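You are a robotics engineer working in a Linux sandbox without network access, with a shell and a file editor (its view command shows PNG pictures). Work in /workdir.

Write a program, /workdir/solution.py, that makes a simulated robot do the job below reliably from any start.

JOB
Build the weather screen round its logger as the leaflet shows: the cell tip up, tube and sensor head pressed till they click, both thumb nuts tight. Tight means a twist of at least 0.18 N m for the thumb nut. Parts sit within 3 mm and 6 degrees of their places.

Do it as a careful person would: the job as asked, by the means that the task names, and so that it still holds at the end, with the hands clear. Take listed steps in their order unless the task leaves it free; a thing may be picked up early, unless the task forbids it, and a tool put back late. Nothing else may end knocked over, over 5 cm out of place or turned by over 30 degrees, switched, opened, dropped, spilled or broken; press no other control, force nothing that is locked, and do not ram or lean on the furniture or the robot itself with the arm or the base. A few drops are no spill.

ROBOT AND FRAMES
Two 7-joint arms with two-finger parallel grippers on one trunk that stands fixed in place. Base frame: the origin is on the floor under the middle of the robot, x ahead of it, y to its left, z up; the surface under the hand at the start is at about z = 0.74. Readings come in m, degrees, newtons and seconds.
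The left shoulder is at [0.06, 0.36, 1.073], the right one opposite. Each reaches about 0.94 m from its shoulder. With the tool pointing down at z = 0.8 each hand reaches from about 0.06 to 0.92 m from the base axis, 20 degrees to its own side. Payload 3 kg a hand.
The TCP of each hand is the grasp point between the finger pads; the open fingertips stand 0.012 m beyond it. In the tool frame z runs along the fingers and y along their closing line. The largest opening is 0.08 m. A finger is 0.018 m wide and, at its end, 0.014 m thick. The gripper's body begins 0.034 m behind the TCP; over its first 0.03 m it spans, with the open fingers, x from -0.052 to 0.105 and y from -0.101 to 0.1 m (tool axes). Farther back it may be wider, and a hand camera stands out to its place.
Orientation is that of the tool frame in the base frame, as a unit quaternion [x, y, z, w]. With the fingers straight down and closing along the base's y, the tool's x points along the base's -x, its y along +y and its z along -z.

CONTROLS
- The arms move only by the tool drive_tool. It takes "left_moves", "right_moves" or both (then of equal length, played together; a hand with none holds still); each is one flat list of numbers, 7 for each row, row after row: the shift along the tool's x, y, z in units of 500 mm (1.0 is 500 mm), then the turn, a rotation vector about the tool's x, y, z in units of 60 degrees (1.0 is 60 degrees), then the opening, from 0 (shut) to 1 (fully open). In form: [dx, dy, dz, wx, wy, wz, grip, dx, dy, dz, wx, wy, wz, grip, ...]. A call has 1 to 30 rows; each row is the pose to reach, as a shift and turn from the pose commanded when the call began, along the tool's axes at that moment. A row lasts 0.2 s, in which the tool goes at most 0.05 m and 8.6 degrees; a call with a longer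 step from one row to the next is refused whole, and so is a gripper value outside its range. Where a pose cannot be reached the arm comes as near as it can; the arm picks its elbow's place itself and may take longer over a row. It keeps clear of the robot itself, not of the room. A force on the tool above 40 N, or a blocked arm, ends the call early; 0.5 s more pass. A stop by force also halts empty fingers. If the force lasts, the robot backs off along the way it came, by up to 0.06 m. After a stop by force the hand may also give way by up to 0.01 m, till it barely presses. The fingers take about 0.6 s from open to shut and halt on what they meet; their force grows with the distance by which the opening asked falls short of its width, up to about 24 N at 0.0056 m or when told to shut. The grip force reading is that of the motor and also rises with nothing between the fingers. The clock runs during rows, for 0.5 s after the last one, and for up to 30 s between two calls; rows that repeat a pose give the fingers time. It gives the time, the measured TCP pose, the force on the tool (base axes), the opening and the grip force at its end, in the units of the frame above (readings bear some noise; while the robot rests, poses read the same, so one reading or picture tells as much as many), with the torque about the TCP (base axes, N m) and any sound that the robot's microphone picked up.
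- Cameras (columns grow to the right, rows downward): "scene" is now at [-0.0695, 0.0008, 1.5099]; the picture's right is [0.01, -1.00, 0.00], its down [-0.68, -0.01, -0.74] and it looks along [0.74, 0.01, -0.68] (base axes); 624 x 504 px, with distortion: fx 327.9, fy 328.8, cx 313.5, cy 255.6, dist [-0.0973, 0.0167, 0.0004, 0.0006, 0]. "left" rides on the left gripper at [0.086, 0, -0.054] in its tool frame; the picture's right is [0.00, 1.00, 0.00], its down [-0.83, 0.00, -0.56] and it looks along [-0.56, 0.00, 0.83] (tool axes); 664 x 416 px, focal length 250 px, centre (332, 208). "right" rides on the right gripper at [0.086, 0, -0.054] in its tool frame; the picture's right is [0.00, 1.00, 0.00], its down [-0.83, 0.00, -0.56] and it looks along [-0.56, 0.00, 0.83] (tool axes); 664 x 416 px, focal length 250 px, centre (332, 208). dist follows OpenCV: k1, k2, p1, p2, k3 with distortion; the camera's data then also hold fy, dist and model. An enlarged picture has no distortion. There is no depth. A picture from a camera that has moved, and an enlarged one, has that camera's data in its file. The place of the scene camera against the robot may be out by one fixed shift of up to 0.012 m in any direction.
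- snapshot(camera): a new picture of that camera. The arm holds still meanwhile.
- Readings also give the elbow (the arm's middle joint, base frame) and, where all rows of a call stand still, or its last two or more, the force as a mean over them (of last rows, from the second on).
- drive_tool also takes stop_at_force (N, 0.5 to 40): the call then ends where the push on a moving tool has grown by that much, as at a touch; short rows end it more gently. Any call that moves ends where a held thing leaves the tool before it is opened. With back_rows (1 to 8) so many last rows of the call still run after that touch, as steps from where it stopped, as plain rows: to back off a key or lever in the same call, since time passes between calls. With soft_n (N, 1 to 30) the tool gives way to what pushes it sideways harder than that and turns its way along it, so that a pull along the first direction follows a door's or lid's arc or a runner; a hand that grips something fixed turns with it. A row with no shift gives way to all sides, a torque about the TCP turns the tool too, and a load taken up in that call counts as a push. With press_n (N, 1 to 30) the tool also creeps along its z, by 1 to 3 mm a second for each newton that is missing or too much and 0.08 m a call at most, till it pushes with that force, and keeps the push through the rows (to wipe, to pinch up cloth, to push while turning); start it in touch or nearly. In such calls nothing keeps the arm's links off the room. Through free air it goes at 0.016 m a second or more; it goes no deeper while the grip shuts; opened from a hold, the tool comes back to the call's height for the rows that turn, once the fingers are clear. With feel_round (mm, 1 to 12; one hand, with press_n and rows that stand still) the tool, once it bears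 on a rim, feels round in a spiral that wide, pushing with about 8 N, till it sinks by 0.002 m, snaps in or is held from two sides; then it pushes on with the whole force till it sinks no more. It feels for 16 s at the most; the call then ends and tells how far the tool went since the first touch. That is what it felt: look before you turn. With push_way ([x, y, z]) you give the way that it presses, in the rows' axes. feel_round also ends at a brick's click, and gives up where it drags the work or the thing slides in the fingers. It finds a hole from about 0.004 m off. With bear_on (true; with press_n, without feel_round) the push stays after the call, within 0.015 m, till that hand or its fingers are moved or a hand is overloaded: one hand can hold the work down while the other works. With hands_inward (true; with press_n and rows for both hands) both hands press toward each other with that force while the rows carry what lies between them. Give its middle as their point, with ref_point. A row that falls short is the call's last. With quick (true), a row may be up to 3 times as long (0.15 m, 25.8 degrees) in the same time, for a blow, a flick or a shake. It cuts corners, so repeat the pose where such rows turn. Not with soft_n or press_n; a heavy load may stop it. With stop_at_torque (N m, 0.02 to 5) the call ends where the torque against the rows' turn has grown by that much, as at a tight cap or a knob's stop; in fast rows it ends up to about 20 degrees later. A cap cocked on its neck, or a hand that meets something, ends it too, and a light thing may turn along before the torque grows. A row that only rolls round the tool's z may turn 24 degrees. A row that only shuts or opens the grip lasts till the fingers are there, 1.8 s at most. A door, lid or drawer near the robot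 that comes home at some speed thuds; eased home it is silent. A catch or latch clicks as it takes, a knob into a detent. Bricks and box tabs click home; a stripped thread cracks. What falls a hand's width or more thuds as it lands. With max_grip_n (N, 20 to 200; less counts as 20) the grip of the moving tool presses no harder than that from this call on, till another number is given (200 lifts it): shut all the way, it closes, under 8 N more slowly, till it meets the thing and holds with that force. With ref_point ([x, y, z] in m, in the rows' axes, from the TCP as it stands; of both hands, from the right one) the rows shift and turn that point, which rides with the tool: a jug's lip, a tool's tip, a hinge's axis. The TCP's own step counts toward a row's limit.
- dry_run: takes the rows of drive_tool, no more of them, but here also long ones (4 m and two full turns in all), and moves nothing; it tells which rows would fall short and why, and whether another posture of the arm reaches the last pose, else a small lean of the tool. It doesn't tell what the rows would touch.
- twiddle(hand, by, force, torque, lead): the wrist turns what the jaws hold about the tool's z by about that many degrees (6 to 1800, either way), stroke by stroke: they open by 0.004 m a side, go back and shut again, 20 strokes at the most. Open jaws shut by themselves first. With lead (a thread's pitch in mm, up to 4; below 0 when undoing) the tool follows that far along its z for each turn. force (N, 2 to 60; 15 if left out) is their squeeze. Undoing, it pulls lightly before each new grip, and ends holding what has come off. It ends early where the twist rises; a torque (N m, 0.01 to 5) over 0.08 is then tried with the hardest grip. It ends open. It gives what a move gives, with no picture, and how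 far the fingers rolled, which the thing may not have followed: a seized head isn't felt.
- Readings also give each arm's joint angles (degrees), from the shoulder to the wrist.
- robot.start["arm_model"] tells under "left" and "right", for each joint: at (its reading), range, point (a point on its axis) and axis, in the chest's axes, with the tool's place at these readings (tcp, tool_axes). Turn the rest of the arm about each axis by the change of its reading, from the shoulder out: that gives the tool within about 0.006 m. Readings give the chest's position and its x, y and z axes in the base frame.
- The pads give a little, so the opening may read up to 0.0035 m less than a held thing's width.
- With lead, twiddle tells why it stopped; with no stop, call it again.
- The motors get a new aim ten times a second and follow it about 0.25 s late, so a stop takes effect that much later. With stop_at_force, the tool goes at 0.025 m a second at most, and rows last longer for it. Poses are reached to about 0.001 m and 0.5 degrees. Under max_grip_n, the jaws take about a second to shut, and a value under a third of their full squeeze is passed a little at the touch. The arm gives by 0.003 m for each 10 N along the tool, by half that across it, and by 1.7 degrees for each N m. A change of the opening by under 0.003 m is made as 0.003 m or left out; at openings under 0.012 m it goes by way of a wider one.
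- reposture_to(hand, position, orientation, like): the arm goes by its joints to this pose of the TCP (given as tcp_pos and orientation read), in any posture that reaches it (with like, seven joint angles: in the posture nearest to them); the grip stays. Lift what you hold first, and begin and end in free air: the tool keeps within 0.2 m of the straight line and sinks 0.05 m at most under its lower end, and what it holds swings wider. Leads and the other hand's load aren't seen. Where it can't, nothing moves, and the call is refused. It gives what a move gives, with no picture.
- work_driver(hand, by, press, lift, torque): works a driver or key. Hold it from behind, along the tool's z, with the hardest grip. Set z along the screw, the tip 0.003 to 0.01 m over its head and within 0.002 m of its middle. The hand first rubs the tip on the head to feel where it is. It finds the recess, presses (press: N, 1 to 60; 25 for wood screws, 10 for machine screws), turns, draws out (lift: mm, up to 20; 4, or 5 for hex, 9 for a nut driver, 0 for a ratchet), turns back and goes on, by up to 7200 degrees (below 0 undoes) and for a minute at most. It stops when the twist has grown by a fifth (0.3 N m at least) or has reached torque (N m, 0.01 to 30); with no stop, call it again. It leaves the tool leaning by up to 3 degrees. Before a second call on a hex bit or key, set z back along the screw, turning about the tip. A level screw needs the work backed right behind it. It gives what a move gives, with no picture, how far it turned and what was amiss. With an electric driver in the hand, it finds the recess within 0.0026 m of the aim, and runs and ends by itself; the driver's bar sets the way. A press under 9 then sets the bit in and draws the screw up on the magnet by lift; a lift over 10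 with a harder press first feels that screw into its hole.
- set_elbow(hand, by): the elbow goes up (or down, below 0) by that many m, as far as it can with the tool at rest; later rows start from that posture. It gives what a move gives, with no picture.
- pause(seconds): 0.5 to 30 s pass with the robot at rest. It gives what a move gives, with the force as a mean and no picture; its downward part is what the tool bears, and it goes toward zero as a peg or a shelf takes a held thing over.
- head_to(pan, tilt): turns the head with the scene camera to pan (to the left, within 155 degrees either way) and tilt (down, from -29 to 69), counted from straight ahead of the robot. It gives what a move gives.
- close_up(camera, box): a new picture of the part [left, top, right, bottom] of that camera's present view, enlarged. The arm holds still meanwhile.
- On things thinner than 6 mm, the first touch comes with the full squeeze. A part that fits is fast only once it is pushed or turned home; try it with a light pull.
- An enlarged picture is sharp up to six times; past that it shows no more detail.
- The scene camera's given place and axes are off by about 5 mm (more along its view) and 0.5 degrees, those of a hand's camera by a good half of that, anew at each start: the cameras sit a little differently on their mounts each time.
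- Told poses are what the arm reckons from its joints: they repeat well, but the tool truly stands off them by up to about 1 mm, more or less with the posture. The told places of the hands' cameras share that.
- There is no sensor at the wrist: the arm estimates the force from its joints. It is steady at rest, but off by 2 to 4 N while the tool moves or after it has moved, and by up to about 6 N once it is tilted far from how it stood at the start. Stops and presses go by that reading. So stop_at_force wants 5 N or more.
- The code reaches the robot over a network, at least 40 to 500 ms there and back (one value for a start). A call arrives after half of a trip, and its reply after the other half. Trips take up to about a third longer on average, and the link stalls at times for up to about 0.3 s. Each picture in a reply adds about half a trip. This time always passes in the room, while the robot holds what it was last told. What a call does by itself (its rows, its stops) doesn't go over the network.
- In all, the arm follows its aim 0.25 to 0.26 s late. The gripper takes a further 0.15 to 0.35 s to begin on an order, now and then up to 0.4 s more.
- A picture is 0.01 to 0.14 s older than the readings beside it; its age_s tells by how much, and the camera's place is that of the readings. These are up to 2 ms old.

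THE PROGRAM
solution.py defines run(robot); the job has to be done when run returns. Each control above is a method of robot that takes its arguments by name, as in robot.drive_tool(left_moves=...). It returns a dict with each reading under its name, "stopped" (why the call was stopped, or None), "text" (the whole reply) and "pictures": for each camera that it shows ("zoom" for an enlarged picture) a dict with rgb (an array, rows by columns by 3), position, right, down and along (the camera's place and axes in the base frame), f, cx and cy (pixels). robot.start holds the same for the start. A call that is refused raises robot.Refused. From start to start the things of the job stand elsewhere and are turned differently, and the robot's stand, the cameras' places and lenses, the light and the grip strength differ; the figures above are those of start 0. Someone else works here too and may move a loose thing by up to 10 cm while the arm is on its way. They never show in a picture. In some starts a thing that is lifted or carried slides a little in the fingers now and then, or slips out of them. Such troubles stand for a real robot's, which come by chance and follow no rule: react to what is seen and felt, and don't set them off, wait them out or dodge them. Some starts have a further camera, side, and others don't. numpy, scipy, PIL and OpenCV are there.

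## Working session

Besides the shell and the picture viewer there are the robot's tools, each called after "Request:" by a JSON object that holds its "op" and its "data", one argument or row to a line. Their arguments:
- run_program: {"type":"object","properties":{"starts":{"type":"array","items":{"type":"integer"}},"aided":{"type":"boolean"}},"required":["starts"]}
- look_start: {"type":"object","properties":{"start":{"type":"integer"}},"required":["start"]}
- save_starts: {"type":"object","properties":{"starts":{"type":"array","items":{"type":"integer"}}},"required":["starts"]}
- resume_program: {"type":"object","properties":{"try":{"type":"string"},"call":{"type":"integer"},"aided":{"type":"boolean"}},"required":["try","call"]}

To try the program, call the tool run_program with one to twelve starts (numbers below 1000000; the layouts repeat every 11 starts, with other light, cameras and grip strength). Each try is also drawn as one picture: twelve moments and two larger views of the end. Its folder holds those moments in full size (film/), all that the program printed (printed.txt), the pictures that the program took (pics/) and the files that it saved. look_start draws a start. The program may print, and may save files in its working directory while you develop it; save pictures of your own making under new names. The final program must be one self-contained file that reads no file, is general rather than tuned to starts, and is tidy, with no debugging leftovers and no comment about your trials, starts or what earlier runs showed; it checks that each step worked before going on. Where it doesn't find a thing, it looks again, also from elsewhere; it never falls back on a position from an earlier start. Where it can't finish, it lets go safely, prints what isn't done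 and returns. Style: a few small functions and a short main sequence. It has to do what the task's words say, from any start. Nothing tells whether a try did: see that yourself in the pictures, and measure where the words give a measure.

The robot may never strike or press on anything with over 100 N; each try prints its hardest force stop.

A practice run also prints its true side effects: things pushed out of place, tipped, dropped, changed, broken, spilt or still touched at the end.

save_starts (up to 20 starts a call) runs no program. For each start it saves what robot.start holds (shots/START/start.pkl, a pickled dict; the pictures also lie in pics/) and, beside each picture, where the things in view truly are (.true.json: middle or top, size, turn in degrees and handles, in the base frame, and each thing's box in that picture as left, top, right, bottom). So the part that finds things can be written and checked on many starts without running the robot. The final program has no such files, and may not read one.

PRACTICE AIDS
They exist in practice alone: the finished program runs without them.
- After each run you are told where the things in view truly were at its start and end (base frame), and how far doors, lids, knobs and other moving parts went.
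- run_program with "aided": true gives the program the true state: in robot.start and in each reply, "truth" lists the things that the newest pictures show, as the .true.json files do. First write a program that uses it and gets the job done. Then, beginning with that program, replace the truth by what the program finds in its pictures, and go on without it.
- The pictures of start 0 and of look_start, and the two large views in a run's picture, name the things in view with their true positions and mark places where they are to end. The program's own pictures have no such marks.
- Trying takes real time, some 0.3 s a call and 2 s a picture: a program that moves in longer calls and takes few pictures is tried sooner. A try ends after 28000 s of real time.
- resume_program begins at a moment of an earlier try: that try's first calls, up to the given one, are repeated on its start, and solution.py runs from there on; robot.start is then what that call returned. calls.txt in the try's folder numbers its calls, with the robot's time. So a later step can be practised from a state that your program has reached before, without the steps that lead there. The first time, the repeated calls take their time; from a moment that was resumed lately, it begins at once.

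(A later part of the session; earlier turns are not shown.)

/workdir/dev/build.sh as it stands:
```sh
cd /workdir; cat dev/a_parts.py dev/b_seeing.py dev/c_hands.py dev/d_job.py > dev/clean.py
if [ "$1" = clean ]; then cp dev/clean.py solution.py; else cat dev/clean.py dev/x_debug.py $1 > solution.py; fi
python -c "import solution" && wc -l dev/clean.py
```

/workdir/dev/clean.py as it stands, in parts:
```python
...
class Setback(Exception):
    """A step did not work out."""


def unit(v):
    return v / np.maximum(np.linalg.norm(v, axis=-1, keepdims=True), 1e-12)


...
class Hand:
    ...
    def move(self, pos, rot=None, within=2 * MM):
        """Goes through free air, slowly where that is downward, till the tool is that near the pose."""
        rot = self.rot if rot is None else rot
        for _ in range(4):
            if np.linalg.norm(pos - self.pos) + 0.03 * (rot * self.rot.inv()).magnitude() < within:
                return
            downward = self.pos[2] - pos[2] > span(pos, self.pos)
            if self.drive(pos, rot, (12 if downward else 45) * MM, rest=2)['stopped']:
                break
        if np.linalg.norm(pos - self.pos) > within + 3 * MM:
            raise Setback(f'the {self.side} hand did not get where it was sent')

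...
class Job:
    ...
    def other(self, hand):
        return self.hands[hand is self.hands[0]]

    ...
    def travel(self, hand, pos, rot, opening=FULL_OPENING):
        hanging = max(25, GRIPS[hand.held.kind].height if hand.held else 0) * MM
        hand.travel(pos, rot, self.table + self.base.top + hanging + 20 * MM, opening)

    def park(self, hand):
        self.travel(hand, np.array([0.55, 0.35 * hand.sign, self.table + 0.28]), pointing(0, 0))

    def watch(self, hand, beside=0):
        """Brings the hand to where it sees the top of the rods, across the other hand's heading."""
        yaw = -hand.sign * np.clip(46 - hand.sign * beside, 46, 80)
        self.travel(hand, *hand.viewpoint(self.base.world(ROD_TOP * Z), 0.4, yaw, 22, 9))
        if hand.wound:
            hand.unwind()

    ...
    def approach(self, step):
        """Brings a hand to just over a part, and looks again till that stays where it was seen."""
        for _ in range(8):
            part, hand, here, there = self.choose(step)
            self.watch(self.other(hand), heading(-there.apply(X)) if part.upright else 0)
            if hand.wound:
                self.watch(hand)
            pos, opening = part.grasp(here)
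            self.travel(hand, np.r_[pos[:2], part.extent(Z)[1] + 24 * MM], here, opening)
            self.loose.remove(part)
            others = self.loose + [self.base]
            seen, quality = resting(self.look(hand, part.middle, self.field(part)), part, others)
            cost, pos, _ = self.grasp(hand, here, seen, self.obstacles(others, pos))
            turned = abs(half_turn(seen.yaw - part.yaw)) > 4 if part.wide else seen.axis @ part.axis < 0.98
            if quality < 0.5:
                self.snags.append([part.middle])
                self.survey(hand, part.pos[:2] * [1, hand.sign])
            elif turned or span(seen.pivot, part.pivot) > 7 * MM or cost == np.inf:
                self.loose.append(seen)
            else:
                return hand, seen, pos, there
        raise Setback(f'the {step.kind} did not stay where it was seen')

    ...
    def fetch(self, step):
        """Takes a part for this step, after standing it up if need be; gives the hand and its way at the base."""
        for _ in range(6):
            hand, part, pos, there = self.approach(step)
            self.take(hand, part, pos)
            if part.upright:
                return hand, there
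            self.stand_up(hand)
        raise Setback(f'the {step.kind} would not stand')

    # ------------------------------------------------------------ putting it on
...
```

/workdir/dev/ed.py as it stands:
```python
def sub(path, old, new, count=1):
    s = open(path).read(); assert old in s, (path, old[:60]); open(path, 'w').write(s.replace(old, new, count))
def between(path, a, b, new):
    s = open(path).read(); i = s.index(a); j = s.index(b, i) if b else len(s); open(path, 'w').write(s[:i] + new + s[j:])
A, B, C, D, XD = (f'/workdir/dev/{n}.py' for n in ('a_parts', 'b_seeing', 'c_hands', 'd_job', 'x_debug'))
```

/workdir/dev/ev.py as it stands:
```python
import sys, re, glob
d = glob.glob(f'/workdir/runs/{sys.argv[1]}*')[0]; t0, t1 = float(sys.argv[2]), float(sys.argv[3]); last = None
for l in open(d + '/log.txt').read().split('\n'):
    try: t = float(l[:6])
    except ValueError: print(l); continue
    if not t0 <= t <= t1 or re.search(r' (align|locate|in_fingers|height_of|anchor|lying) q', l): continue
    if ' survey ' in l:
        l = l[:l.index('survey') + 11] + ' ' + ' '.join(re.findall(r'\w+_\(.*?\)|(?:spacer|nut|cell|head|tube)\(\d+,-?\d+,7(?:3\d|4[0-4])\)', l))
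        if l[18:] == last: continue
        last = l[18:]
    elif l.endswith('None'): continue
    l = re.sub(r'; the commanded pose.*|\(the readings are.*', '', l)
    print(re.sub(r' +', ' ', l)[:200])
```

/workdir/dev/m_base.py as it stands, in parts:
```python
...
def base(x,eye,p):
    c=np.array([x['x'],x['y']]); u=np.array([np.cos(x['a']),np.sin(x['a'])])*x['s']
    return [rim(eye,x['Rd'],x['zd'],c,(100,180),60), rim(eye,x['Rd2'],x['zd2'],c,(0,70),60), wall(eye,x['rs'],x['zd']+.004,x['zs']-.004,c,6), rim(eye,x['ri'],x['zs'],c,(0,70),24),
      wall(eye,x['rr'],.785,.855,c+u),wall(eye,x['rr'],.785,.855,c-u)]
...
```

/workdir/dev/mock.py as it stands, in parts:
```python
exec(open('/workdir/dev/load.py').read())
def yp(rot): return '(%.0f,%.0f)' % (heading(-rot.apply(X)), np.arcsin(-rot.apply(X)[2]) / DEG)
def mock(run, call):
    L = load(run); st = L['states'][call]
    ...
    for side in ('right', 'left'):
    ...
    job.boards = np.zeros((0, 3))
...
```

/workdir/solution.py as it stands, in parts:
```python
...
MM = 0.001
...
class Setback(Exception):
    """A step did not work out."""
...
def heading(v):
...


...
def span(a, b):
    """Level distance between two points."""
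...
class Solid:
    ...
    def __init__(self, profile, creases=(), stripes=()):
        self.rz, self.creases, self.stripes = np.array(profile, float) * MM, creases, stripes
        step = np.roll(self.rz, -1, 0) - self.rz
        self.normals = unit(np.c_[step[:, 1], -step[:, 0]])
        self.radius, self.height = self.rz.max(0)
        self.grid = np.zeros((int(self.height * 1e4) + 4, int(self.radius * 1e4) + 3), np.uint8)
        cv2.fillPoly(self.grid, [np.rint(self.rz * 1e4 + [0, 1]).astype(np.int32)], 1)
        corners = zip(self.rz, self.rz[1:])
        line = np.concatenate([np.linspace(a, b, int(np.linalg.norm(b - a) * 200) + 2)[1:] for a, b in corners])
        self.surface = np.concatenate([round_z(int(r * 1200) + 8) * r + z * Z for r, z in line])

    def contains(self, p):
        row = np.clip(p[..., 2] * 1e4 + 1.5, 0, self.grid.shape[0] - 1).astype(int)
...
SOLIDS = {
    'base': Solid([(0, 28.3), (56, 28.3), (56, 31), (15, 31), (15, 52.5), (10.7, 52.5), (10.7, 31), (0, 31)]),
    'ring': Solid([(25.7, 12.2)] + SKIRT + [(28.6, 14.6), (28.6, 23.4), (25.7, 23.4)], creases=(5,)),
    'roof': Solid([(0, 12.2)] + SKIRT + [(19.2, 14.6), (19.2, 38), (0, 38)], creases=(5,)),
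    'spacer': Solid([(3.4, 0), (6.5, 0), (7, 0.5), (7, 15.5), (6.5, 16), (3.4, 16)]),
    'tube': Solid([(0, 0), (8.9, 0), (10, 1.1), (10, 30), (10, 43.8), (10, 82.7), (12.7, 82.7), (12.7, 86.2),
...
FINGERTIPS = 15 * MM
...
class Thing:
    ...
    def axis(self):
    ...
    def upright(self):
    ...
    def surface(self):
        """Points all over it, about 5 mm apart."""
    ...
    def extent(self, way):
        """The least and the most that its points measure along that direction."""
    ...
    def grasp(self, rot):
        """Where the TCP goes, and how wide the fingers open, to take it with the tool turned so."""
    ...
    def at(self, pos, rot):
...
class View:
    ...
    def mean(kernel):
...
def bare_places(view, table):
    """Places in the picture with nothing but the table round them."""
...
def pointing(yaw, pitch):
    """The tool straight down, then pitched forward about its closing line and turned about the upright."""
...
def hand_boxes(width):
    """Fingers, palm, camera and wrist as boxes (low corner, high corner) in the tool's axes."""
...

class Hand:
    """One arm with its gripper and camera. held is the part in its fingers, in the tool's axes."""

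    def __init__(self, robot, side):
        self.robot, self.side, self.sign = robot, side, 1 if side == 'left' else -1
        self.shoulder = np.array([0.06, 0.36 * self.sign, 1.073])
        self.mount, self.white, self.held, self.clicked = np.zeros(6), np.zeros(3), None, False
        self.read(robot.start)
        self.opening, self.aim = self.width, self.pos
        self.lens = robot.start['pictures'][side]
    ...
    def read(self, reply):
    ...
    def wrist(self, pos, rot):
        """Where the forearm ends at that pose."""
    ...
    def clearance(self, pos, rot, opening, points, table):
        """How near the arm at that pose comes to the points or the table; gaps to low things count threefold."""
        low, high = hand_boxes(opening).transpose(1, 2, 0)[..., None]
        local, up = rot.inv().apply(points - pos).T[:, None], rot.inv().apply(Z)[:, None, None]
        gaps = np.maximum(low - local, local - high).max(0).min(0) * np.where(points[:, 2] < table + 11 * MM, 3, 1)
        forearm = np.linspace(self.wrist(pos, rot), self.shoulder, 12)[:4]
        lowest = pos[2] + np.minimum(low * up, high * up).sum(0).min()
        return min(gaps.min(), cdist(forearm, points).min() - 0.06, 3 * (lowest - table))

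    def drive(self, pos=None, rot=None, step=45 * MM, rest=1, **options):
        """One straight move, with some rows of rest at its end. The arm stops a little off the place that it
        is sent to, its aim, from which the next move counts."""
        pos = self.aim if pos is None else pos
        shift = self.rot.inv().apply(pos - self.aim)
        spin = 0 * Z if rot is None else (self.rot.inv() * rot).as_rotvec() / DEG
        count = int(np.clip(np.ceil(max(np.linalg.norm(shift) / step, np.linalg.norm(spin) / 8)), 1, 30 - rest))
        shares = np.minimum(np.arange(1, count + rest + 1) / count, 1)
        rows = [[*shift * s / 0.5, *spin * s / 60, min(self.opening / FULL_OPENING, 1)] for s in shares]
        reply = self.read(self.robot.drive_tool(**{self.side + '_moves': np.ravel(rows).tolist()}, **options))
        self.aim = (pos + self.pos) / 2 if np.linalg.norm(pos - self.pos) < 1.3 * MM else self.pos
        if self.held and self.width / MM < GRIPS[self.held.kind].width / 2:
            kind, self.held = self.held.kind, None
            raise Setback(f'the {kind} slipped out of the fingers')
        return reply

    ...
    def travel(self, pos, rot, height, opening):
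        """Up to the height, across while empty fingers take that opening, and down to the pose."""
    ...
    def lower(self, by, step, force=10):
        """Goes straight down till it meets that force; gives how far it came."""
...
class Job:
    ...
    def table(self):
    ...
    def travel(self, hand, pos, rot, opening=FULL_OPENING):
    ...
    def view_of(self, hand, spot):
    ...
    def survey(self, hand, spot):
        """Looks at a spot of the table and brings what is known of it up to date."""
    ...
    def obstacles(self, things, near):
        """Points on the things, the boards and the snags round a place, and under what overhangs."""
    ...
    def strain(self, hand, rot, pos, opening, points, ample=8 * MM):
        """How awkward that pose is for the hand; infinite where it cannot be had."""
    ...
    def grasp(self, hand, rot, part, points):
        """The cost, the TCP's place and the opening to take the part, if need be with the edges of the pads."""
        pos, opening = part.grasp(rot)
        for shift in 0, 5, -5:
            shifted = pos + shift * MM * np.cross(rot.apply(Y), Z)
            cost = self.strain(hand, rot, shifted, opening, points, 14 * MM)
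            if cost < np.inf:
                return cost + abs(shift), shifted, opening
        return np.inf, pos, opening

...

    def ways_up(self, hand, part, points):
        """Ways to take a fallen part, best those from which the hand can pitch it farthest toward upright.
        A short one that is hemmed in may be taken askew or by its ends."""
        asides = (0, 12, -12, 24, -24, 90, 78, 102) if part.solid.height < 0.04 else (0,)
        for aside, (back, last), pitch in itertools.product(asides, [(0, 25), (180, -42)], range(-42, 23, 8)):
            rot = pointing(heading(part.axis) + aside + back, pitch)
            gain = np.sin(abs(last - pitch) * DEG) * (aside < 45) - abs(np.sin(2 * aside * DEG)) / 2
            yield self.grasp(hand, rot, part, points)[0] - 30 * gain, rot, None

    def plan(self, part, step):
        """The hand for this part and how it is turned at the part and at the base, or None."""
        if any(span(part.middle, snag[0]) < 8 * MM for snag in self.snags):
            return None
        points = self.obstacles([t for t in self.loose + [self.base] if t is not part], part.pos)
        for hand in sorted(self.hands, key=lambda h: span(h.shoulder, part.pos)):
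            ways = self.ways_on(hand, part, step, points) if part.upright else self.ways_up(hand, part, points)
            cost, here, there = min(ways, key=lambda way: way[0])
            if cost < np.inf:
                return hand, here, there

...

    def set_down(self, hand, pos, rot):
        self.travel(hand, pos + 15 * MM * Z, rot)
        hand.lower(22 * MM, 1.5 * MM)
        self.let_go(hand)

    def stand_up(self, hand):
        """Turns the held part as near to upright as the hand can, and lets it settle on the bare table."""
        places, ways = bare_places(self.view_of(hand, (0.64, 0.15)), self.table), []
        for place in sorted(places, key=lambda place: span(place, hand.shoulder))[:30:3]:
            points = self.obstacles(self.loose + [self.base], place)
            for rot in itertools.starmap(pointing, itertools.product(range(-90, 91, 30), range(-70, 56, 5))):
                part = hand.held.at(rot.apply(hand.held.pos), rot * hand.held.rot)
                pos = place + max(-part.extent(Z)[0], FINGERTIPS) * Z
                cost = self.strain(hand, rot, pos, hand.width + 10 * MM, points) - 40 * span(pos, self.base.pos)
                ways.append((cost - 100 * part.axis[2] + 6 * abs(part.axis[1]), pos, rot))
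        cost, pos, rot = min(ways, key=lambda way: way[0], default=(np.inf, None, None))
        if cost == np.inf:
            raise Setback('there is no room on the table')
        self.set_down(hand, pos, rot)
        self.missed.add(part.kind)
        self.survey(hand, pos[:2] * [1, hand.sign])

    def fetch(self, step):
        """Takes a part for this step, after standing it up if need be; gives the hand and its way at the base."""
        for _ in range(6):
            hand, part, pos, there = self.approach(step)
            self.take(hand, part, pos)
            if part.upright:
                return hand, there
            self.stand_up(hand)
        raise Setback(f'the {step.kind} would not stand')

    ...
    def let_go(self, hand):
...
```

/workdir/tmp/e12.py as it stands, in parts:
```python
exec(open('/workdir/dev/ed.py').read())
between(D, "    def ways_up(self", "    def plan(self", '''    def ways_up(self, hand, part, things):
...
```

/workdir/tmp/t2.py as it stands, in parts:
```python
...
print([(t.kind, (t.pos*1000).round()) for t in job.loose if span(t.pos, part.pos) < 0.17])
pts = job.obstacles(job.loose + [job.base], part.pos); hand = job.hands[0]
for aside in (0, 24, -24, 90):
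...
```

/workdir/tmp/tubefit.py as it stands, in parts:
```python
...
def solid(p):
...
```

```bash
cd /workdir && sed -i 's/^pts = job.obstacles(job.loose + /job.loose = [t for t in job.loose if span(t.pos, part.pos) > 0.025]; pts = job.obstacles(job.loose + /' tmp/t2.py && python tmp/t2.py | tail -20 | head -8; sed -n 38,52p runs/037_start58/log.txt | cut -c1-200
```

```text
(-58,-10) reach 103 room -2 box 5 [ 696. -287.  749.]
(-58,-2) reach 115 room 0 box 5 [ 696. -287.  749.]
(-58,6) reach 126 room -1 box 5 [ 696. -287.  749.]
(-58,14) reach 134 room -2 box 9 [ 681. -215.  764.]
(-58,22) reach 141 room -8 box 9 [ 681. -215.  764.]
(-34,-10) reach 93 room -2 box 5 [ 692. -307.  749.]
(-34,-2) reach 114 room 0 box 5 [ 692. -307.  749.]
(-34,6) reach 133 room -1 box 9 [ 641. -209.  765.]
 128.5  plan spacer [ 704.1 -276.   749. ] tilt [0. 0.] yaw 0.0 ('right', '(-0,15)', '(-0,15)')
 134.4   fit20 v[22] standing q=0.19 spacer [ 694.1 -276.4  749.1] tilt [0. 0.] yaw 0.0
 134.4   fit21 v[22] lying q=0.83 spacer [ 714.3 -273.1  749.5] tilt [-54.9 -15.9] yaw -173.6 [-1.  -0.3  0.1]
 134.4  plan spacer [ 714.3 -273.1  749.5] tilt [-54.9 -15.9] yaw -173.6 ('right', '(-8,14)', False)
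 141.7   fit22 v[23] standing q=0.15 spacer [ 702.2 -272.6  742.7] tilt [0. 0.] yaw 0.0
 141.7   fit23 v[23] lying q=0.95 spacer [ 714.9 -272.4  749. ] tilt [-55.  -15.7] yaw -161.9 [-1.  -0.3  0.1]
 146.1   lower 24.4 -> 23.8
 152.4   set_down [ 740.  -300.   755.1] (-60,-35) axis [-62.6  27.8  72.9]
 163.5    #88 right [ 740.7 -299.   754.2] w 12.2 F [0.0, -0.2, -0.8] ["stopped in row 15 (right hand): the force on the tool changed by as much as was asked; the commanded pose now lies on the row's 
 163.5   lower 22.0 -> 15.6
 170.2   fit24 v[25] lying q=0.96 spacer [ 730.6 -279.   746. ] tilt [ 30.2 -48.3] yaw 117.4 [ 0.5 -0.8 -0.1]
 170.2   fit25 v[25] lying q=0.62 spacer [ 918.3 -418.6  756.1] tilt [-55.7  13.1] yaw -9.9 [-1.   0.2 -0. ]
 170.2   fit26 v[25] lying q=0.61 spacer [ 853.8 -391.1  755.9] tilt [56.5 -9.3] yaw 169.9 [ 1.  -0.2 -0. ]
 170.2 survey v25 right [0.7 0.3] spacer(608,-360,749) nut(911,-418,748) roof(848,-203,739) tube(880,-470,749) ring(650,161,739) ring(669,333,740) ring(856,368,740) ring(840,166,739) head(798,-428,749
 170.2  plan spacer [ 739.  -292.5  744.3] tilt [-30.2  48.3] yaw 117.4 None
```

```bash
cd /workdir && python - <<'E'
exec(open('dev/ed.py').read())
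sub(C, '''class Hand:
''', '''def hand_depth(rot, width):
    """How far the hand reaches under its TCP when it is turned so."""
    return -(hand_boxes(width) * rot.inv().apply(Z)).min(1).sum(1).min()


class Hand:
''')
between(C, '''        local, up = rot.inv()''', '''    def drive(''', '''        local = rot.inv().apply(points - pos).T[:, None]
        gaps = np.maximum(low - local, local - high).max(0).min(0) * np.where(points[:, 2] < table + 11 * MM, 3, 1)
        forearm = np.linspace(self.wrist(pos, rot), self.shoulder, 12)[:4]
        return min(gaps.min(), cdist(forearm, points).min() - 0.06, 3 * (pos[2] - hand_depth(rot, opening) - table))

''')
sub(D, '''        pos, opening = part.grasp(rot)
        for shift''', '''        pos, opening = part.grasp(rot)
        pos[2] = max(pos[2], self.table + FINGERTIPS)
        for shift''')
between(D, '    def ways_up(', '    def plan(', '''    def ways_up(self, hand, part, points):
        """Ways to take a fallen part, best those from which the hand can pitch it farthest toward upright.
        A short one that is hemmed in may be taken askew or by its ends."""
        asides = (0, 12, -12, 24, -24, 90, 78, 102) if part.solid.height < 0.04 else (0,)
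        for aside, back, pitch in itertools.product(asides, (0, 180), range(-42, 23, 8)):
            rot = pointing(heading(part.axis) + aside + back, pitch)
            gain = max((pointing(0, last) * rot.inv()).apply(part.axis)[2] for last in (25, -42))
            askew = abs(np.sin(2 * np.arcsin(0.999 * rot.apply(Y) @ part.axis)))
            yield self.grasp(hand, rot, part, points)[0] - 30 * gain + 15 * askew, rot, None

''')
between(D, '    def set_down(', '    def fetch(', '''    def set_down(self, hand, pos, rot):
        self.travel(hand, pos + 15 * MM * Z, rot)
        hand.lower(18 * MM, 1.5 * MM)
        self.let_go(hand)

    def ways_down(self, hand, place):
        """Ways to let the held part go over that place, best those in which it is low and well short of tipping."""
        points, opening = self.obstacles(self.loose + [self.base], place), hand.width + 10 * MM
        for rot in itertools.starmap(pointing, itertools.product(range(-90, 91, 30), range(-70, 56, 5))):
            part = hand.held.at(rot.apply(hand.held.pos), rot * hand.held.rot)
            lean, hanging = np.arccos(0.9999 * part.axis[2]) / part.solid.tipping, -part.extent(Z)[0]
            pos = place + max(hanging, hand_depth(rot, opening) + 5 * MM) * Z
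            cost = self.strain(hand, rot, pos, opening, points) - 40 * span(pos, self.base.pos)
            yield cost + 40 * lean ** 2 + (pos[2] - place[2] - hanging) / MM + 6 * abs(part.axis[1]), pos, rot

    def stand_up(self, hand):
        """Turns the held part as near to upright as the hand can, and lets it settle on the bare table."""
        places = sorted(bare_places(self.view_of(hand, (0.64, 0.15)), self.table), key=lambda p: span(p, hand.shoulder))
        ways = [way for place in places[:30:3] for way in self.ways_down(hand, place) if way[0] < np.inf]
        if not ways:
            raise Setback('there is no room on the table')
        _, pos, rot = min(ways, key=lambda way: way[0])
        self.missed.add(hand.held.kind)
        self.set_down(hand, pos, rot)
        self.survey(hand, pos[:2] * [1, hand.sign])

''')
sub(A, '''for r, z in line])
''', '''for r, z in line])
        self.tipping = np.arctan2(self.rz[1, 0], self.surface[:, 2].mean())
''')
E
sh dev/build.sh dev/r4.py; python -c "
import solution as s
print({k: round(v.tipping/s.DEG) for k,v in s.SOLIDS.items()}, [round(s.hand_depth(s.pointing(0,p),0.02)*1000) for p in (-70,-60,-50,-42,0,22,30,40)])"
```

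```text
1201 dev/clean.py
{'base': 60, 'ring': 79, 'roof': 77, 'spacer': 36, 'tube': 10, 'cell': 27, 'head': 48, 'nut': 18} [37, 28, 17, 13, 12, 13, 22, 41]
```

Request:
{"op": "run_program", "data": {
  "starts": [56,58,59,60,61,64],
  "aided": true
}}

```text
start 56: the program ran to its end; ended at 411 s after 182 calls; force stops 0; side effects: none; picture: runs/038_start56/film.png
truly, at the start (base frame, m): screen base middle [0.779, -0.007, 0.808], turned -94.0 degrees; louvre ring middle [0.675, 0.17, 0.752], turned -82.0 degrees; louvre ring middle [0.659, 0.363, 0.752], turned -94.0 degrees; louvre ring middle [0.866, 0.173, 0.752], turned -73.0 degrees; louvre ring middle [0.826, 0.351, 0.752], turned -78.0 degrees; screen roof middle [0.807, -0.199, 0.759], turned -79.0 degrees; spacer middle [0.633, -0.134, 0.757], turned -94.0 degrees; spacer middle [0.63, -0.184, 0.757], turned -94.0 degrees; spacer middle [0.626, -0.234, 0.757], turned -94.0 degrees; spacer middle [0.622, -0.284, 0.757], turned -94.0 degrees; spacer middle [0.618, -0.334, 0.757], turned -94.0 degrees; spacer middle [0.683, -0.138, 0.757], turned -94.0 degrees; spacer middle [0.679, -0.188, 0.757], turned -94.0 degrees; spacer middle [0.676, -0.238, 0.757], turned -94.0 degrees; spacer middle [0.672, -0.288, 0.757], turned -94.0 degrees; spacer middle [0.668, -0.337, 0.757], turned -94.0 degrees
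truly, at the end (base frame, m): screen base middle [0.779, -0.007, 0.808], turned -94.0 degrees; louvre ring middle [0.675, 0.17, 0.752], turned -82.0 degrees; louvre ring middle [0.659, 0.363, 0.752], turned -94.0 degrees; louvre ring middle [0.866, 0.173, 0.752], turned -73.0 degrees; louvre ring middle [0.826, 0.351, 0.752], turned -78.0 degrees; screen roof middle [0.807, -0.199, 0.759], turned -79.0 degrees; spacer middle [0.632, -0.134, 0.757], turned -94.0 degrees; spacer middle [0.63, -0.184, 0.757], turned -94.0 degrees; spacer middle [0.626, -0.234, 0.757], turned -94.0 degrees; spacer middle [0.622, -0.284, 0.757], turned -94.0 degrees; spacer middle [0.618, -0.334, 0.757], turned -94.0 degrees; spacer middle [0.661, -0.071, 0.746], turned 108.0 degrees; spacer middle [0.679, -0.188, 0.757], turned -94.0 degrees; spacer middle [0.676, -0.238, 0.757], turned -94.0 degrees; spacer middle [0.672, -0.288, 0.757], turned -94.0 degrees; spacer middle [0.668, -0.337, 0.757], turned -94.0 degrees
failed spacer
prep failed
prep failed
cpu 63 ['SETBACK the right hand did not get where it was sent call 89', 'SETBACK the right hand did not get where it was sent call 125', 'SETBACK the right hand did not get where it was sent call 162', 'SETBACK the fingers met something on the way down to the spacer call 167', 'SETBACK the fingers met something on the way down to the nut call 173']

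start 58: the program ran to its end; ended at 534 s after 238 calls; force stops 0; side effects: none; picture: runs/038_start58/film.png
truly, at the start (base frame, m): screen base middle [0.77, -0.018, 0.808], turned -96.0 degrees; louvre ring middle [0.649, 0.16, 0.752], turned -82.0 degrees; louvre ring middle [0.669, 0.332, 0.752], turned -102.0 degrees; louvre ring middle [0.839, 0.166, 0.752], turned -78.0 degrees; louvre ring middle [0.856, 0.367, 0.752], turned -94.0 degrees; screen roof middle [0.848, -0.204, 0.759], turned -90.0 degrees; spacer middle [0.643, -0.163, 0.757], turned -100.0 degrees; spacer middle [0.634, -0.212, 0.757], turned -100.0 degrees; spacer middle [0.625, -0.262, 0.757], turned -100.0 degrees; spacer middle [0.616, -0.311, 0.757], turned -100.0 degrees; spacer middle [0.607, -0.36, 0.757], turned -100.0 degrees; spacer middle [0.693, -0.172, 0.757], turned -100.0 degrees; spacer middle [0.684, -0.221, 0.757], turned -100.0 degrees; spacer middle [0.675, -0.271, 0.757], turned -100.0 degrees; spacer middle [0.666, -0.32, 0.757], turned -100.0 degrees; spacer middle [0.657, -0.369, 0.757], turned -100.0 degrees
truly, at the end (base frame, m): screen base middle [0.77, -0.018, 0.808], turned -96.0 degrees; louvre ring middle [0.649, 0.16, 0.752], turned -82.0 degrees; louvre ring middle [0.669, 0.332, 0.752], turned -102.0 degrees; louvre ring middle [0.839, 0.166, 0.752], turned -78.0 degrees; louvre ring middle [0.856, 0.367, 0.752], turned -94.0 degrees; screen roof middle [0.848, -0.204, 0.759], turned -90.0 degrees; spacer middle [0.764, -0.06, 0.779], turned -106.0 degrees; spacer middle [0.634, -0.208, 0.757], turned -100.0 degrees; spacer middle [0.625, -0.258, 0.757], turned -100.0 degrees; spacer middle [0.616, -0.307,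 0.757], turned -100.0 degrees; spacer middle [0.607, -0.356, 0.757], turned -100.0 degrees; spacer middle [0.775, 0.025, 0.779], turned -146.0 degrees; spacer middle [0.683, -0.217, 0.757], turned -100.0 degrees; spacer middle [0.674, -0.266, 0.757], turned -100.0 degrees; spacer middle [0.665, -0.315, 0.757], turned -100.0 degrees; spacer middle [0.657, -0.364, 0.757], turned -100.0 degrees
ok spacer 0
ok spacer 0
lost nut
cpu 176 ['SETBACK no nut was found within reach call 236']

start 59: the program ran to its end; ended at 626 s after 256 calls; force stops 0; side effects: screen spacer on the floor; picture: runs/038_start59/film.png
truly, at the start (base frame, m): screen base middle [0.744, -0.012, 0.808], turned -79.0 degrees; louvre ring middle [0.647, 0.179, 0.752], turned -88.0 degrees; louvre ring middle [0.668, 0.364, 0.752], turned -122.0 degrees; louvre ring middle [0.835, 0.158, 0.752], turned -89.0 degrees; louvre ring middle [0.877, 0.33, 0.752], turned -103.0 degrees; screen roof middle [0.846, -0.205, 0.759], turned -105.0 degrees; spacer middle [0.625, -0.188, 0.757], turned -85.0 degrees; spacer middle [0.629, -0.238, 0.757], turned -85.0 degrees; spacer middle [0.634, -0.288, 0.757], turned -85.0 degrees; spacer middle [0.639, -0.337, 0.757], turned -85.0 degrees; spacer middle [0.643, -0.387, 0.757], turned -85.0 degrees; spacer middle [0.675, -0.183, 0.757], turned -85.0 degrees; spacer middle [0.679, -0.233, 0.757], turned -85.0 degrees; spacer middle [0.684, -0.283, 0.757], turned -85.0 degrees; spacer middle [0.688, -0.333, 0.757], turned -85.0 degrees; spacer middle [0.693, -0.383, 0.757], turned -85.0 degrees
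truly, at the end (base frame, m): screen base middle [0.744, -0.012, 0.808], turned -79.0 degrees; louvre ring middle [0.647, 0.179, 0.752], turned -88.0 degrees; louvre ring middle [0.668, 0.364, 0.752], turned -122.0 degrees; louvre ring middle [0.835, 0.158, 0.752], turned -89.0 degrees; louvre ring middle [0.877, 0.33, 0.752], turned -103.0 degrees; screen roof middle [0.846, -0.205, 0.759], turned -105.0 degrees; spacer middle [0.736, 0.03, 0.779], turned -101.0 degrees; spacer middle [0.629, -0.238, 0.757], turned -85.0 degrees; spacer middle [0.634, -0.288, 0.757], turned -85.0 degrees; spacer middle [0.639, -0.337, 0.757], turned -85.0 degrees; spacer middle [0.643, -0.387, 0.757], turned -85.0 degrees; spacer middle [0.269, -0.041, 0.006], turned -62.0 degrees; spacer middle [0.679, -0.233, 0.757], turned -85.0 degrees; spacer middle [0.684, -0.283, 0.757], turned -85.0 degrees; spacer middle [0.688, -0.333, 0.757], turned -85.0 degrees; spacer middle [0.693, -0.383, 0.757], turned -85.0 degrees
lost spacer
ok spacer 0
lost nut
cpu 226 ['SETBACK no spacer was found within reach call 114', 'SETBACK the fingers met something on the way down to the nut call 196', 'SETBACK no nut was found within reach call 254']

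start 60: the program ran to its end; ended at 340 s after 182 calls; force stops 0; side effects: none; picture: runs/038_start60/film.png
truly, at the start (base frame, m): screen base middle [0.746, -0.008, 0.808], turned -89.0 degrees; louvre ring middle [0.658, 0.168, 0.752], turned -76.0 degrees; louvre ring middle [0.673, 0.34, 0.752], turned -93.0 degrees; louvre ring middle [0.84, 0.164, 0.752], turned -75.0 degrees; louvre ring middle [0.868, 0.375, 0.752], turned -79.0 degrees; screen roof middle [0.791, -0.255, 0.759], turned -90.0 degrees; spacer middle [0.617, -0.209, 0.757], turned -91.0 degrees; spacer middle [0.616, -0.259, 0.757], turned -91.0 degrees; spacer middle [0.615, -0.309, 0.757], turned -91.0 degrees; spacer middle [0.614, -0.359, 0.757], turned -91.0 degrees; spacer middle [0.613, -0.409, 0.757], turned -91.0 degrees; spacer middle [0.667, -0.21, 0.757], turned -91.0 degrees; spacer middle [0.666, -0.26, 0.757], turned -91.0 degrees; spacer middle [0.665, -0.31, 0.757], turned -91.0 degrees; spacer middle [0.664, -0.36, 0.757], turned -91.0 degrees; spacer middle [0.663, -0.41, 0.757], turned -91.0 degrees
truly, at the end (base frame, m): screen base middle [0.746, -0.008, 0.808], turned -89.0 degrees; louvre ring middle [0.658, 0.168, 0.752], turned -76.0 degrees; louvre ring middle [0.673, 0.34, 0.752], turned -93.0 degrees; louvre ring middle [0.84, 0.164, 0.752], turned -75.0 degrees; louvre ring middle [0.868, 0.375, 0.752], turned -79.0 degrees; screen roof middle [0.791, -0.255, 0.759], turned -90.0 degrees; spacer middle [0.746, -0.051, 0.779], turned -91.0 degrees; spacer middle [0.616, -0.259, 0.757], turned -91.0 degrees; spacer middle [0.615, -0.309, 0.757], turned -91.0 degrees; spacer middle [0.614, -0.359, 0.757], turned -91.0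 degrees; spacer middle [0.613, -0.409, 0.757], turned -91.0 degrees; spacer middle [0.746, 0.035, 0.779], turned -91.0 degrees; spacer middle [0.666, -0.26, 0.757], turned -91.0 degrees; spacer middle [0.665, -0.31, 0.757], turned -91.0 degrees; spacer middle [0.664, -0.36, 0.757], turned -91.0 degrees; spacer middle [0.663, -0.41, 0.757], turned -91.0 degrees
ok spacer 0
ok spacer 0
ok nut 0
cpu 62 []

start 61: the program ran to its end; ended at 459 s after 234 calls; force stops 0; side effects: none; picture: runs/038_start61/film.png
truly, at the start (base frame, m): screen base middle [0.788, -0.02, 0.808], turned -79.0 degrees; louvre ring middle [0.667, 0.161, 0.752], turned -81.0 degrees; louvre ring middle [0.666, 0.337, 0.752], turned -98.0 degrees; louvre ring middle [0.845, 0.17, 0.752], turned -70.0 degrees; louvre ring middle [0.826, 0.366, 0.752], turned -83.0 degrees; screen roof middle [0.808, -0.203, 0.759], turned -77.0 degrees; spacer middle [0.607, -0.129, 0.757], turned -88.0 degrees; spacer middle [0.609, -0.179, 0.757], turned -88.0 degrees; spacer middle [0.611, -0.229, 0.757], turned -88.0 degrees; spacer middle [0.613, -0.279, 0.757], turned -88.0 degrees; spacer middle [0.615, -0.329, 0.757], turned -88.0 degrees; spacer middle [0.657, -0.127, 0.757], turned -88.0 degrees; spacer middle [0.659, -0.177, 0.757], turned -88.0 degrees; spacer middle [0.661, -0.227, 0.757], turned -88.0 degrees; spacer middle [0.663, -0.277, 0.757], turned -88.0 degrees; spacer middle [0.665, -0.327, 0.757], turned -88.0 degrees
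truly, at the end (base frame, m): screen base middle [0.788, -0.02, 0.808], turned -79.0 degrees; louvre ring middle [0.667, 0.161, 0.752], turned -81.0 degrees; louvre ring middle [0.666, 0.337, 0.752], turned -98.0 degrees; louvre ring middle [0.845, 0.17, 0.752], turned -70.0 degrees; louvre ring middle [0.826, 0.366, 0.752], turned -83.0 degrees; screen roof middle [0.808, -0.203, 0.759], turned -77.0 degrees; spacer middle [0.607, -0.129, 0.757], turned -88.0 degrees; spacer middle [0.609, -0.179, 0.757], turned -88.0 degrees; spacer middle [0.611, -0.229, 0.757], turned -88.0 degrees; spacer middle [0.613, -0.279, 0.757], turned -88.0 degrees; spacer middle [0.615, -0.329, 0.757], turned -88.0 degrees; spacer middle [0.779, 0.023, 0.779], turned -91.0 degrees; spacer middle [0.796, -0.062, 0.779], turned 77.0 degrees; spacer middle [0.661, -0.227, 0.757], turned -88.0 degrees; spacer middle [0.663, -0.277, 0.757], turned -88.0 degrees; spacer middle [0.665, -0.327, 0.757], turned -88.0 degrees
ok spacer 0
ok spacer 0
ok nut 0
cpu 82 []

start 64: the program ran to its end; ended at 431 s after 198 calls; force stops 0; side effects: none; picture: runs/038_start64/film.png
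truly, at the start (base frame, m): screen base middle [0.754, -0.026, 0.808], turned -102.0 degrees; louvre ring middle [0.671, 0.173, 0.752], turned -92.0 degrees; louvre ring middle [0.656, 0.35, 0.752], turned -105.0 degrees; louvre ring middle [0.839, 0.171, 0.752], turned -69.0 degrees; louvre ring middle [0.85, 0.378, 0.752], turned -101.0 degrees; screen roof middle [0.913, -0.172, 0.759], turned -89.0 degrees; spacer middle [0.646, -0.2, 0.757], turned -100.0 degrees; spacer middle [0.638, -0.25, 0.757], turned -100.0 degrees; spacer middle [0.63, -0.299, 0.757], turned -100.0 degrees; spacer middle [0.621, -0.348, 0.757], turned -100.0 degrees; spacer middle [0.613, -0.398, 0.757], turned -100.0 degrees; spacer middle [0.695, -0.209, 0.757], turned -100.0 degrees; spacer middle [0.687, -0.258, 0.757], turned -100.0 degrees; spacer middle [0.679, -0.307, 0.757], turned -100.0 degrees; spacer middle [0.671, -0.357, 0.757], turned -100.0 degrees; spacer middle [0.662, -0.406, 0.757], turned -100.0 degrees
truly, at the end (base frame, m): screen base middle [0.754, -0.026, 0.808], turned -102.0 degrees; louvre ring middle [0.671, 0.173, 0.752], turned -92.0 degrees; louvre ring middle [0.656, 0.35, 0.752], turned -105.0 degrees; louvre ring middle [0.839, 0.171, 0.752], turned -69.0 degrees; louvre ring middle [0.85, 0.378, 0.752], turned -101.0 degrees; screen roof middle [0.913, -0.172, 0.759], turned -89.0 degrees; spacer middle [0.745, -0.068, 0.779], turned -112.0 degrees; spacer middle [0.643, -0.246, 0.757], turned -101.0 degrees; spacer middle [0.635, -0.295, 0.757], turned -100.0 degrees; spacer middle [0.626, -0.344, 0.757], turned -100.0 degrees; spacer middle [0.618, -0.394, 0.757], turned -100.0 degrees; spacer middle [0.763, 0.016, 0.779], turned 45.0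 degrees; spacer middle [0.693, -0.254, 0.757], turned -100.0 degrees; spacer middle [0.685, -0.304, 0.757], turned -102.0 degrees; spacer middle [0.676, -0.353, 0.757], turned -100.0 degrees; spacer middle [0.667, -0.402, 0.757], turned -100.0 degrees
ok spacer 0
ok spacer 0
ok nut 0
cpu 75 []
```

```bash
cd /workdir && python dev/ev.py 038_start56 75 400 | grep -v ' fit' | cut -c1-260 | head -50; echo; python dev/ev.py 038_start59 380 640 | grep -v ' fit' | cut -c1-170 | head -20; echo; python dev/ev.py 038_start58 320 640 | grep -v ' fit' | cut -c1-170 | head -14
```

```text
 76.9 survey v14 
 76.9 plan spacer [ 684.4 -136.7 749. ] tilt [0. 0.] yaw 0.0 ('right', '(-0,15)', '(-0,15)')
 82.2 wound left [ 66.8 -2. -49.4 133.5 18.2 29.5 -43.2]
 84.8 unwound left [ 25.3 -1.2 -7.8 133.3 20.6 30.1 -44.9]
 87.5 wound right [ 82.1 -5.4 -66.3 134.4 12.8 29.5 -41.2]
 90.2 unwound right [ 26.3 -2.2 -10.6 134.1 20.4 30.6 -46.5]
 100.5 lower 17.1 -> 16.4
 109.2 #57 right [736.1 -44. 906.4] w 40.5 F [0.4, 0.1, 0.5] ['heard: thud']
 109.2 DROP spacer [736.1 -44. 906.4]
 129.9 survey v18 spacer_(666,-69,746)
 160.2 STEP 0 Step(kind='spacer', x=-43, mouth=136.5, leave=96.5, home=31.0) call 75 q3 [-14, 5]
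 160.2 plan spacer [666.4 -69. 745.8] tilt [-56.3 -5.6] yaw -174.4 ('right', '(6,22)', False)
 172.0 lower 23.6 -> 21.0
 179.4 set_down [620. 20. 757.8] (90,-45) axis [-11.2 -35.3 92.9]
 187.5 SETBACK the right hand did not get where it was sent call 89
 190.2 set_down [651.8 -73. 754.6] (6,22) axis [-99.9 1.3 3.6]
 201.3 lower 18.0 -> 15.3
 218.6 survey v26 spacer_(667,-68,745)
 249.8 STEP 0 Step(kind='spacer', x=-43, mouth=136.5, leave=96.5, home=31.0) call 111 q3 [44, 12]
 249.8 plan spacer [667. -67.5 745.2] tilt [-55.5 -11.4] yaw -167.6 ('right', '(12,14)', False)
 261.5 lower 23.6 -> 21.4
 268.8 set_down [620. 20. 757.8] (90,-45) axis [-10.6 -50.8 85.5]
 275.7 SETBACK the right hand did not get where it was sent call 125
 278.4 set_down [655.2 -72. 753.6] (12,15) axis [-99.5 -9.6 -0.4]
 289.2 lower 18.0 -> 14.2
 306.8 survey v34 spacer_(667,-66,746)
 319.3 wound right [-36.5 -3. 52.4 133.8 25.1 31.1 -49.2]
 322.0 unwound right [ 0.4 -1.9 15.6 134. 22.4 30.5 -47.3]
 338.0 STEP 0 Step(kind='spacer', x=-43, mouth=136.5, leave=96.5, home=31.0) call 148 q3 [16, 18]
 338.0 plan spacer [667.1 -66.4 745.5] tilt [-53.5 -18.1] yaw -159.6 ('right', '(19,22)', False)
 349.3 lower 23.8 -> 21.1
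 356.8 set_down [620. 20. 757.8] (90,-45) axis [-10.1 -36.2 92.7]
 363.5 SETBACK the right hand did not get where it was sent call 162
 363.5 plan spacer [ 634. -132.6 748.7] tilt [0. 0.] yaw 0.0 ('right', '(-0,15)', '(-0,15)')
 374.7 #167 right [ 634.9 -134.7 779.7] w 12.2 F [3.4, -0.3, 2.7] ["stopped in row 5 (right hand): the force on the tool changed by as much as was asked
 374.7 lower 16.3 -> 4.5
 374.7 SETBACK the fingers met something on the way down to the spacer call 167
 374.7 plan nut [ 839.3 -378.1 747.8] tilt [0. 0.] yaw 0.0 ('right', '(-40,15)', '(-0,15)')
 387.0 #173 right [ 839.8 -379.3 801.5] w 12.2 F [2.1, -0.2, 3.1] ["stopped in row 5 (right hand): the force on the tool changed by as much as was asked
 387.0 lower 17.6 -> 2.9
 387.0 SETBACK the fingers met something on the way down to the nut call 173
 387.0 set_down [654.4 -73.1 754.4] (18,22) axis [-97.6 -21.7 2.6]
 399.5 lower 18.0 -> 14.2

 395.9 survey v49 nut_(823,-312,754)
 403.0 survey v50 nut_(830,-319,748)
 427.9 plan nut [ 830.5 -319.5 747.6] tilt [30.8 46.9] yaw 58.3 ('right', '(69,-2)', False)
 439.2 #196 right [ 846. -295.6 761.4] w 40.1 F [-0.8, 1.1, 0.1] ["stopped in row 12 (right hand): the force on the tool changed by as much as was asked
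 439.2 lower 35.4 -> 25.9
 439.2 SETBACK the fingers met something on the way down to the nut call 196
 453.8 survey v56 nut_(823,-311,755)
 459.6 survey v57 nut_(831,-319,748)
 506.1 survey v62 nut_(831,-320,747)
 598.8 survey v72 nut_(830,-320,752)
 613.1 SETBACK no nut was found within reach call 254

 327.0 survey v45 nut_(848,-321,744)
 327.0 plan nut [ 847.7 -320.9 743.6] tilt [ -9.5 -51.9] yaw -101.0 ('right', '(2,6)', False)
 341.1 survey v47 nut_(834,-330,769)
 370.0 survey v50 nut_(836,-329,769)
 370.0 plan nut [ 835.7 -329.2 768.6] tilt [ 12.2 -54.4] yaw 103.2 ('right', '(79,6)', False)
 390.3 survey v52 nut_(833,-330,770)
 418.5 survey v55 nut_(836,-329,769)
 507.0 survey v65 
 521.1 SETBACK no nut was found within reach call 236
```

```bash
cd /workdir && grep -n "lying\|standing" runs/038_start59/log.txt | grep nut | sed -n 1,12p | cut -c1-150; grep -n "lying\|standing" runs/038_start58/log.txt | grep nut | sed -n 1,14p | cut -c1-150; cat tmp/s.py | head -20
```

```text
107: 368.1   fit55 v[46] standing q=0.92 nut [ 839.3 -355.5  749. ] tilt [0. 0.] yaw 0.0
115: 395.9   fit60 v[49] lying q=0.66 nut [ 823.2 -312.1  754.4] tilt [34.7 45.6] yaw 40.3 [0.6 0.8 0. ]
118: 403.0   fit62 v[50] lying q=0.87 nut [ 830.5 -319.5  747.6] tilt [30.8 46.9] yaw 58.3 [0.5 0.8 0.2]
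125: 433.9   fit65 v[53] standing q=0.16 nut [ 836.4 -309.   740.1] tilt [0. 0.] yaw 0.0
126: 433.9   fit66 v[53] lying q=0.74 nut [ 830.3 -318.2  746.6] tilt [30.2 47. ] yaw 58.1 [0.5 0.8 0.2]
134: 453.8   fit71 v[56] lying q=0.61 nut [ 823.  -310.9  754.6] tilt [37.1 43.6] yaw -130.8 [ 0.6  0.8 -0. ]
136: 459.6   fit72 v[57] lying q=0.56 nut [ 878.2 -331.7  771.6] tilt [ 49.8 -24.3] yaw 156.4 [ 0.9 -0.4 -0.3]
137: 459.6   fit73 v[57] lying q=0.83 nut [ 831.  -319.3  747.6] tilt [30.3 47.2] yaw 58.5 [0.5 0.8 0.2]
146: 487.2   fit78 v[60] lying q=0.63 nut [ 823.5 -311.8  753.9] tilt [35.4 45.1] yaw -146.7 [ 0.6  0.8 -0. ]
152: 506.1   fit80 v[62] lying q=0.90 nut [ 830.5 -319.8  747.2] tilt [30.6 47.1] yaw 54.3 [0.5 0.8 0.2]
183: 598.8   fit91 v[72] lying q=0.60 nut [ 879.3 -354.5  766. ] tilt [44.5 36. ] yaw -127.0 [ 0.8  0.6 -0. ]
184: 598.8   fit92 v[72] lying q=0.73 nut [ 829.5 -320.2  751.7] tilt [31.6 47.8] yaw 44.5 [0.6 0.8 0. ]
100: 257.2   fit60 v[37] standing q=0.78 nut [ 860.8 -392.7  749.3] tilt [0. 0.] yaw 0.0
109: 290.1   fit65 v[41] lying q=0.65 nut [ 893.4 -409.5  770.6] tilt [ 50.3 -24.5] yaw 151.6 [ 0.9 -0.4 -0.2]
110: 290.1   fit66 v[41] lying q=0.74 nut [ 835.9 -329.   768.7] tilt [ 11.6 -54.6] yaw 102.8 [ 0.2 -1.  -0.2]
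125: 321.2   fit77 v[44] standing q=0.14 nut [ 837.  -350.2  747.7] tilt [0. 0.] yaw 0.0
126: 321.2   fit78 v[44] lying q=0.58 nut [ 847.7 -320.9  743.6] tilt [ -9.5 -51.9] yaw -101.0 [-0.2 -0.9  0.4]
128: 327.0   fit79 v[45] lying q=0.81 nut [ 828.6 -332.3  764.2] tilt [ 29.7 -48.6] yaw 112.8 [ 0.5 -0.8 -0.1]
131: 336.9   fit80 v[46] standing q=0.15 nut [ 833.9 -343.4  736.6] tilt [0. 0.] yaw 0.0
132: 341.1   fit81 v[47] lying q=0.68 nut [ 894.3 -411.8  772.9] tilt [ 51.1 -18.4] yaw 161.9 [ 0.9 -0.3 -0.3]
133: 341.1   fit82 v[47] lying q=0.73 nut [ 833.9 -330.1  769. ] tilt [ 16.4 -52.8] yaw 109.4 [ 0.3 -0.9 -0.3]
146: 370.0   fit89 v[50] lying q=0.65 nut [ 895.1 -410.4  773.9] tilt [ 48.1 -23.4] yaw 153.1 [ 0.8 -0.4 -0.4]
147: 370.0   fit90 v[50] lying q=0.74 nut [ 835.7 -329.2  768.6] tilt [ 12.2 -54.4] yaw 103.2 [ 0.2 -1.  -0.2]
154: 384.6   fit95 v[51] standing q=0.14 nut [ 836.2 -350.2  747.8] tilt [0. 0.] yaw 0.0
155: 390.3   fit96 v[52] lying q=0.65 nut [ 894.9 -411.3  771.9] tilt [ 51.5 -18.9] yaw 160.7 [ 0.9 -0.3 -0.3]
156: 390.3   fit97 v[52] lying q=0.71 nut [ 832.8 -330.4  769.9] tilt [ 18.4 -52. ] yaw 111.6 [ 0.3 -0.9 -0.3]
exec(open('/workdir/dev/load.py').read())
ims = []
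for a in sys.argv[3:]:
    run, v = a.split(':'); v = int(v); run = run if '_' in run else '035_start' + run
    fs = [(k, f) for k, f in enumerate(load(run)['fits']) if f['views'][0][0] == v and f['why'] in ('toppled', 'standing')]
    k, f = max(fs, key=lambda kf: kf[1]['q'], default=(None, None))
    ims.append(label(overlay(view_no(run, v), [unpack(f['thing'])] if f else []), f"{a} fit{k} q={f['q']:.2f}" if f else a))
sheet(ims, '/workdir/tmp/a.png', int(sys.argv[1]), float(sys.argv[2]))
```

```bash
cd /workdir && python tmp/s.py 2 0.75 038_start59:53 038_start59:50 038_start58:44 038_start58:45
```

```text
(no output)
```

View /workdir/tmp/a.png

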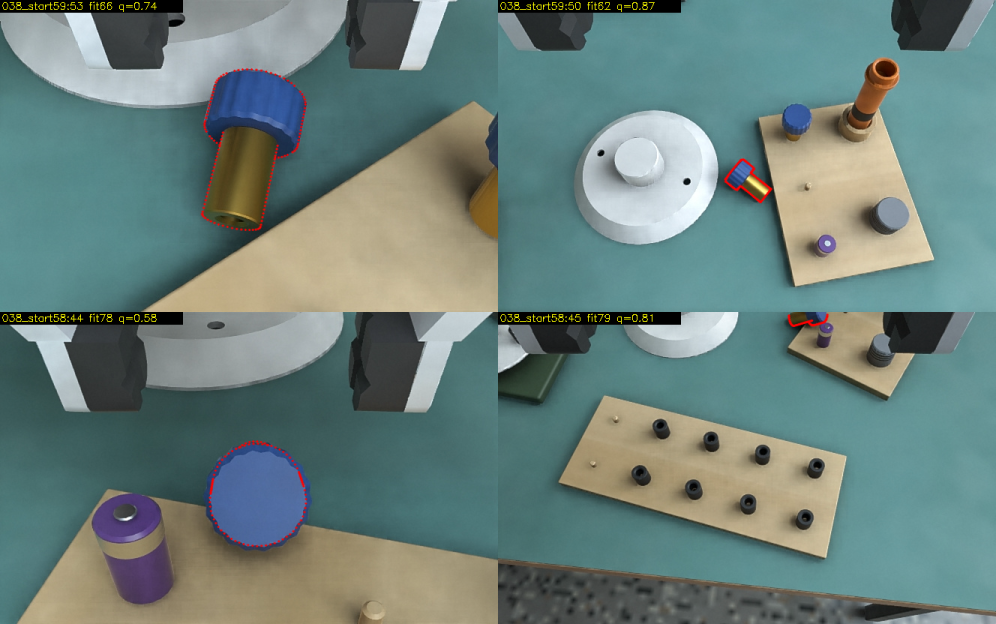

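```bash
cd /workdir && grep -n "slowmove\|stopped" runs/038_start56/log.txt | sed -n 1,4p | cut -c1-420; python - <<'E'
exec(open('dev/ed.py').read())
sub(D, '''        hand.travel(pos, rot, self.table + self.base.top + hanging + 20 * MM, opening)
''', '''        try:
            hand.travel(pos, rot, self.table + self.base.top + hanging + 20 * MM, opening)
        except Blocked:
            self.snags.append([hand.wrist(pos, rot)])
            raise
''')
sub(C, "raise Setback(f'the {self.side} hand did not get where it was sent')", "raise Blocked(f'the {self.side} hand did not get where it was sent')")
sub(A, '''    """A step did not work out."""
''', '''    """A step did not work out."""


class Blocked(Setback):
    """An arm fell short of its pose."""
''')
sub(D, '''            self.watch(self.other(hand), heading(-there.apply(X)) if part.upright else 0)
''', '''            if part.upright:
                self.watch(self.other(hand), heading(-there.apply(X)))
            else:
                self.park(self.other(hand))
''')
sub(D, '''            cost = self.strain(hand, rot, pos, opening, points) - 40 * span(pos, self.base.pos)
''', '''            cost = self.strain(hand, rot, pos, opening, points) - 40 * span(pos, self.base.pos)
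            cost += 100 * max(0, -hand.sign * hand.wrist(pos, rot)[1])
''')
E
sh dev/build.sh
```

```text
88: 374.7    #167 right [ 634.9 -134.7  779.7] w 12.2 F [3.4, -0.3, 2.7] ["stopped in row 5 (right hand): the force on the tool changed by as much as was asked; the commanded pose now lies on the row's line, as far along as t"]
93: 387.0    #173 right [ 839.8 -379.3  801.5] w 12.2 F [2.1, -0.2, 3.1] ["stopped in row 5 (right hand): the force on the tool changed by as much as was asked; the commanded pose now lies on the row's line, as far along as t"]
1213 dev/clean.py
```

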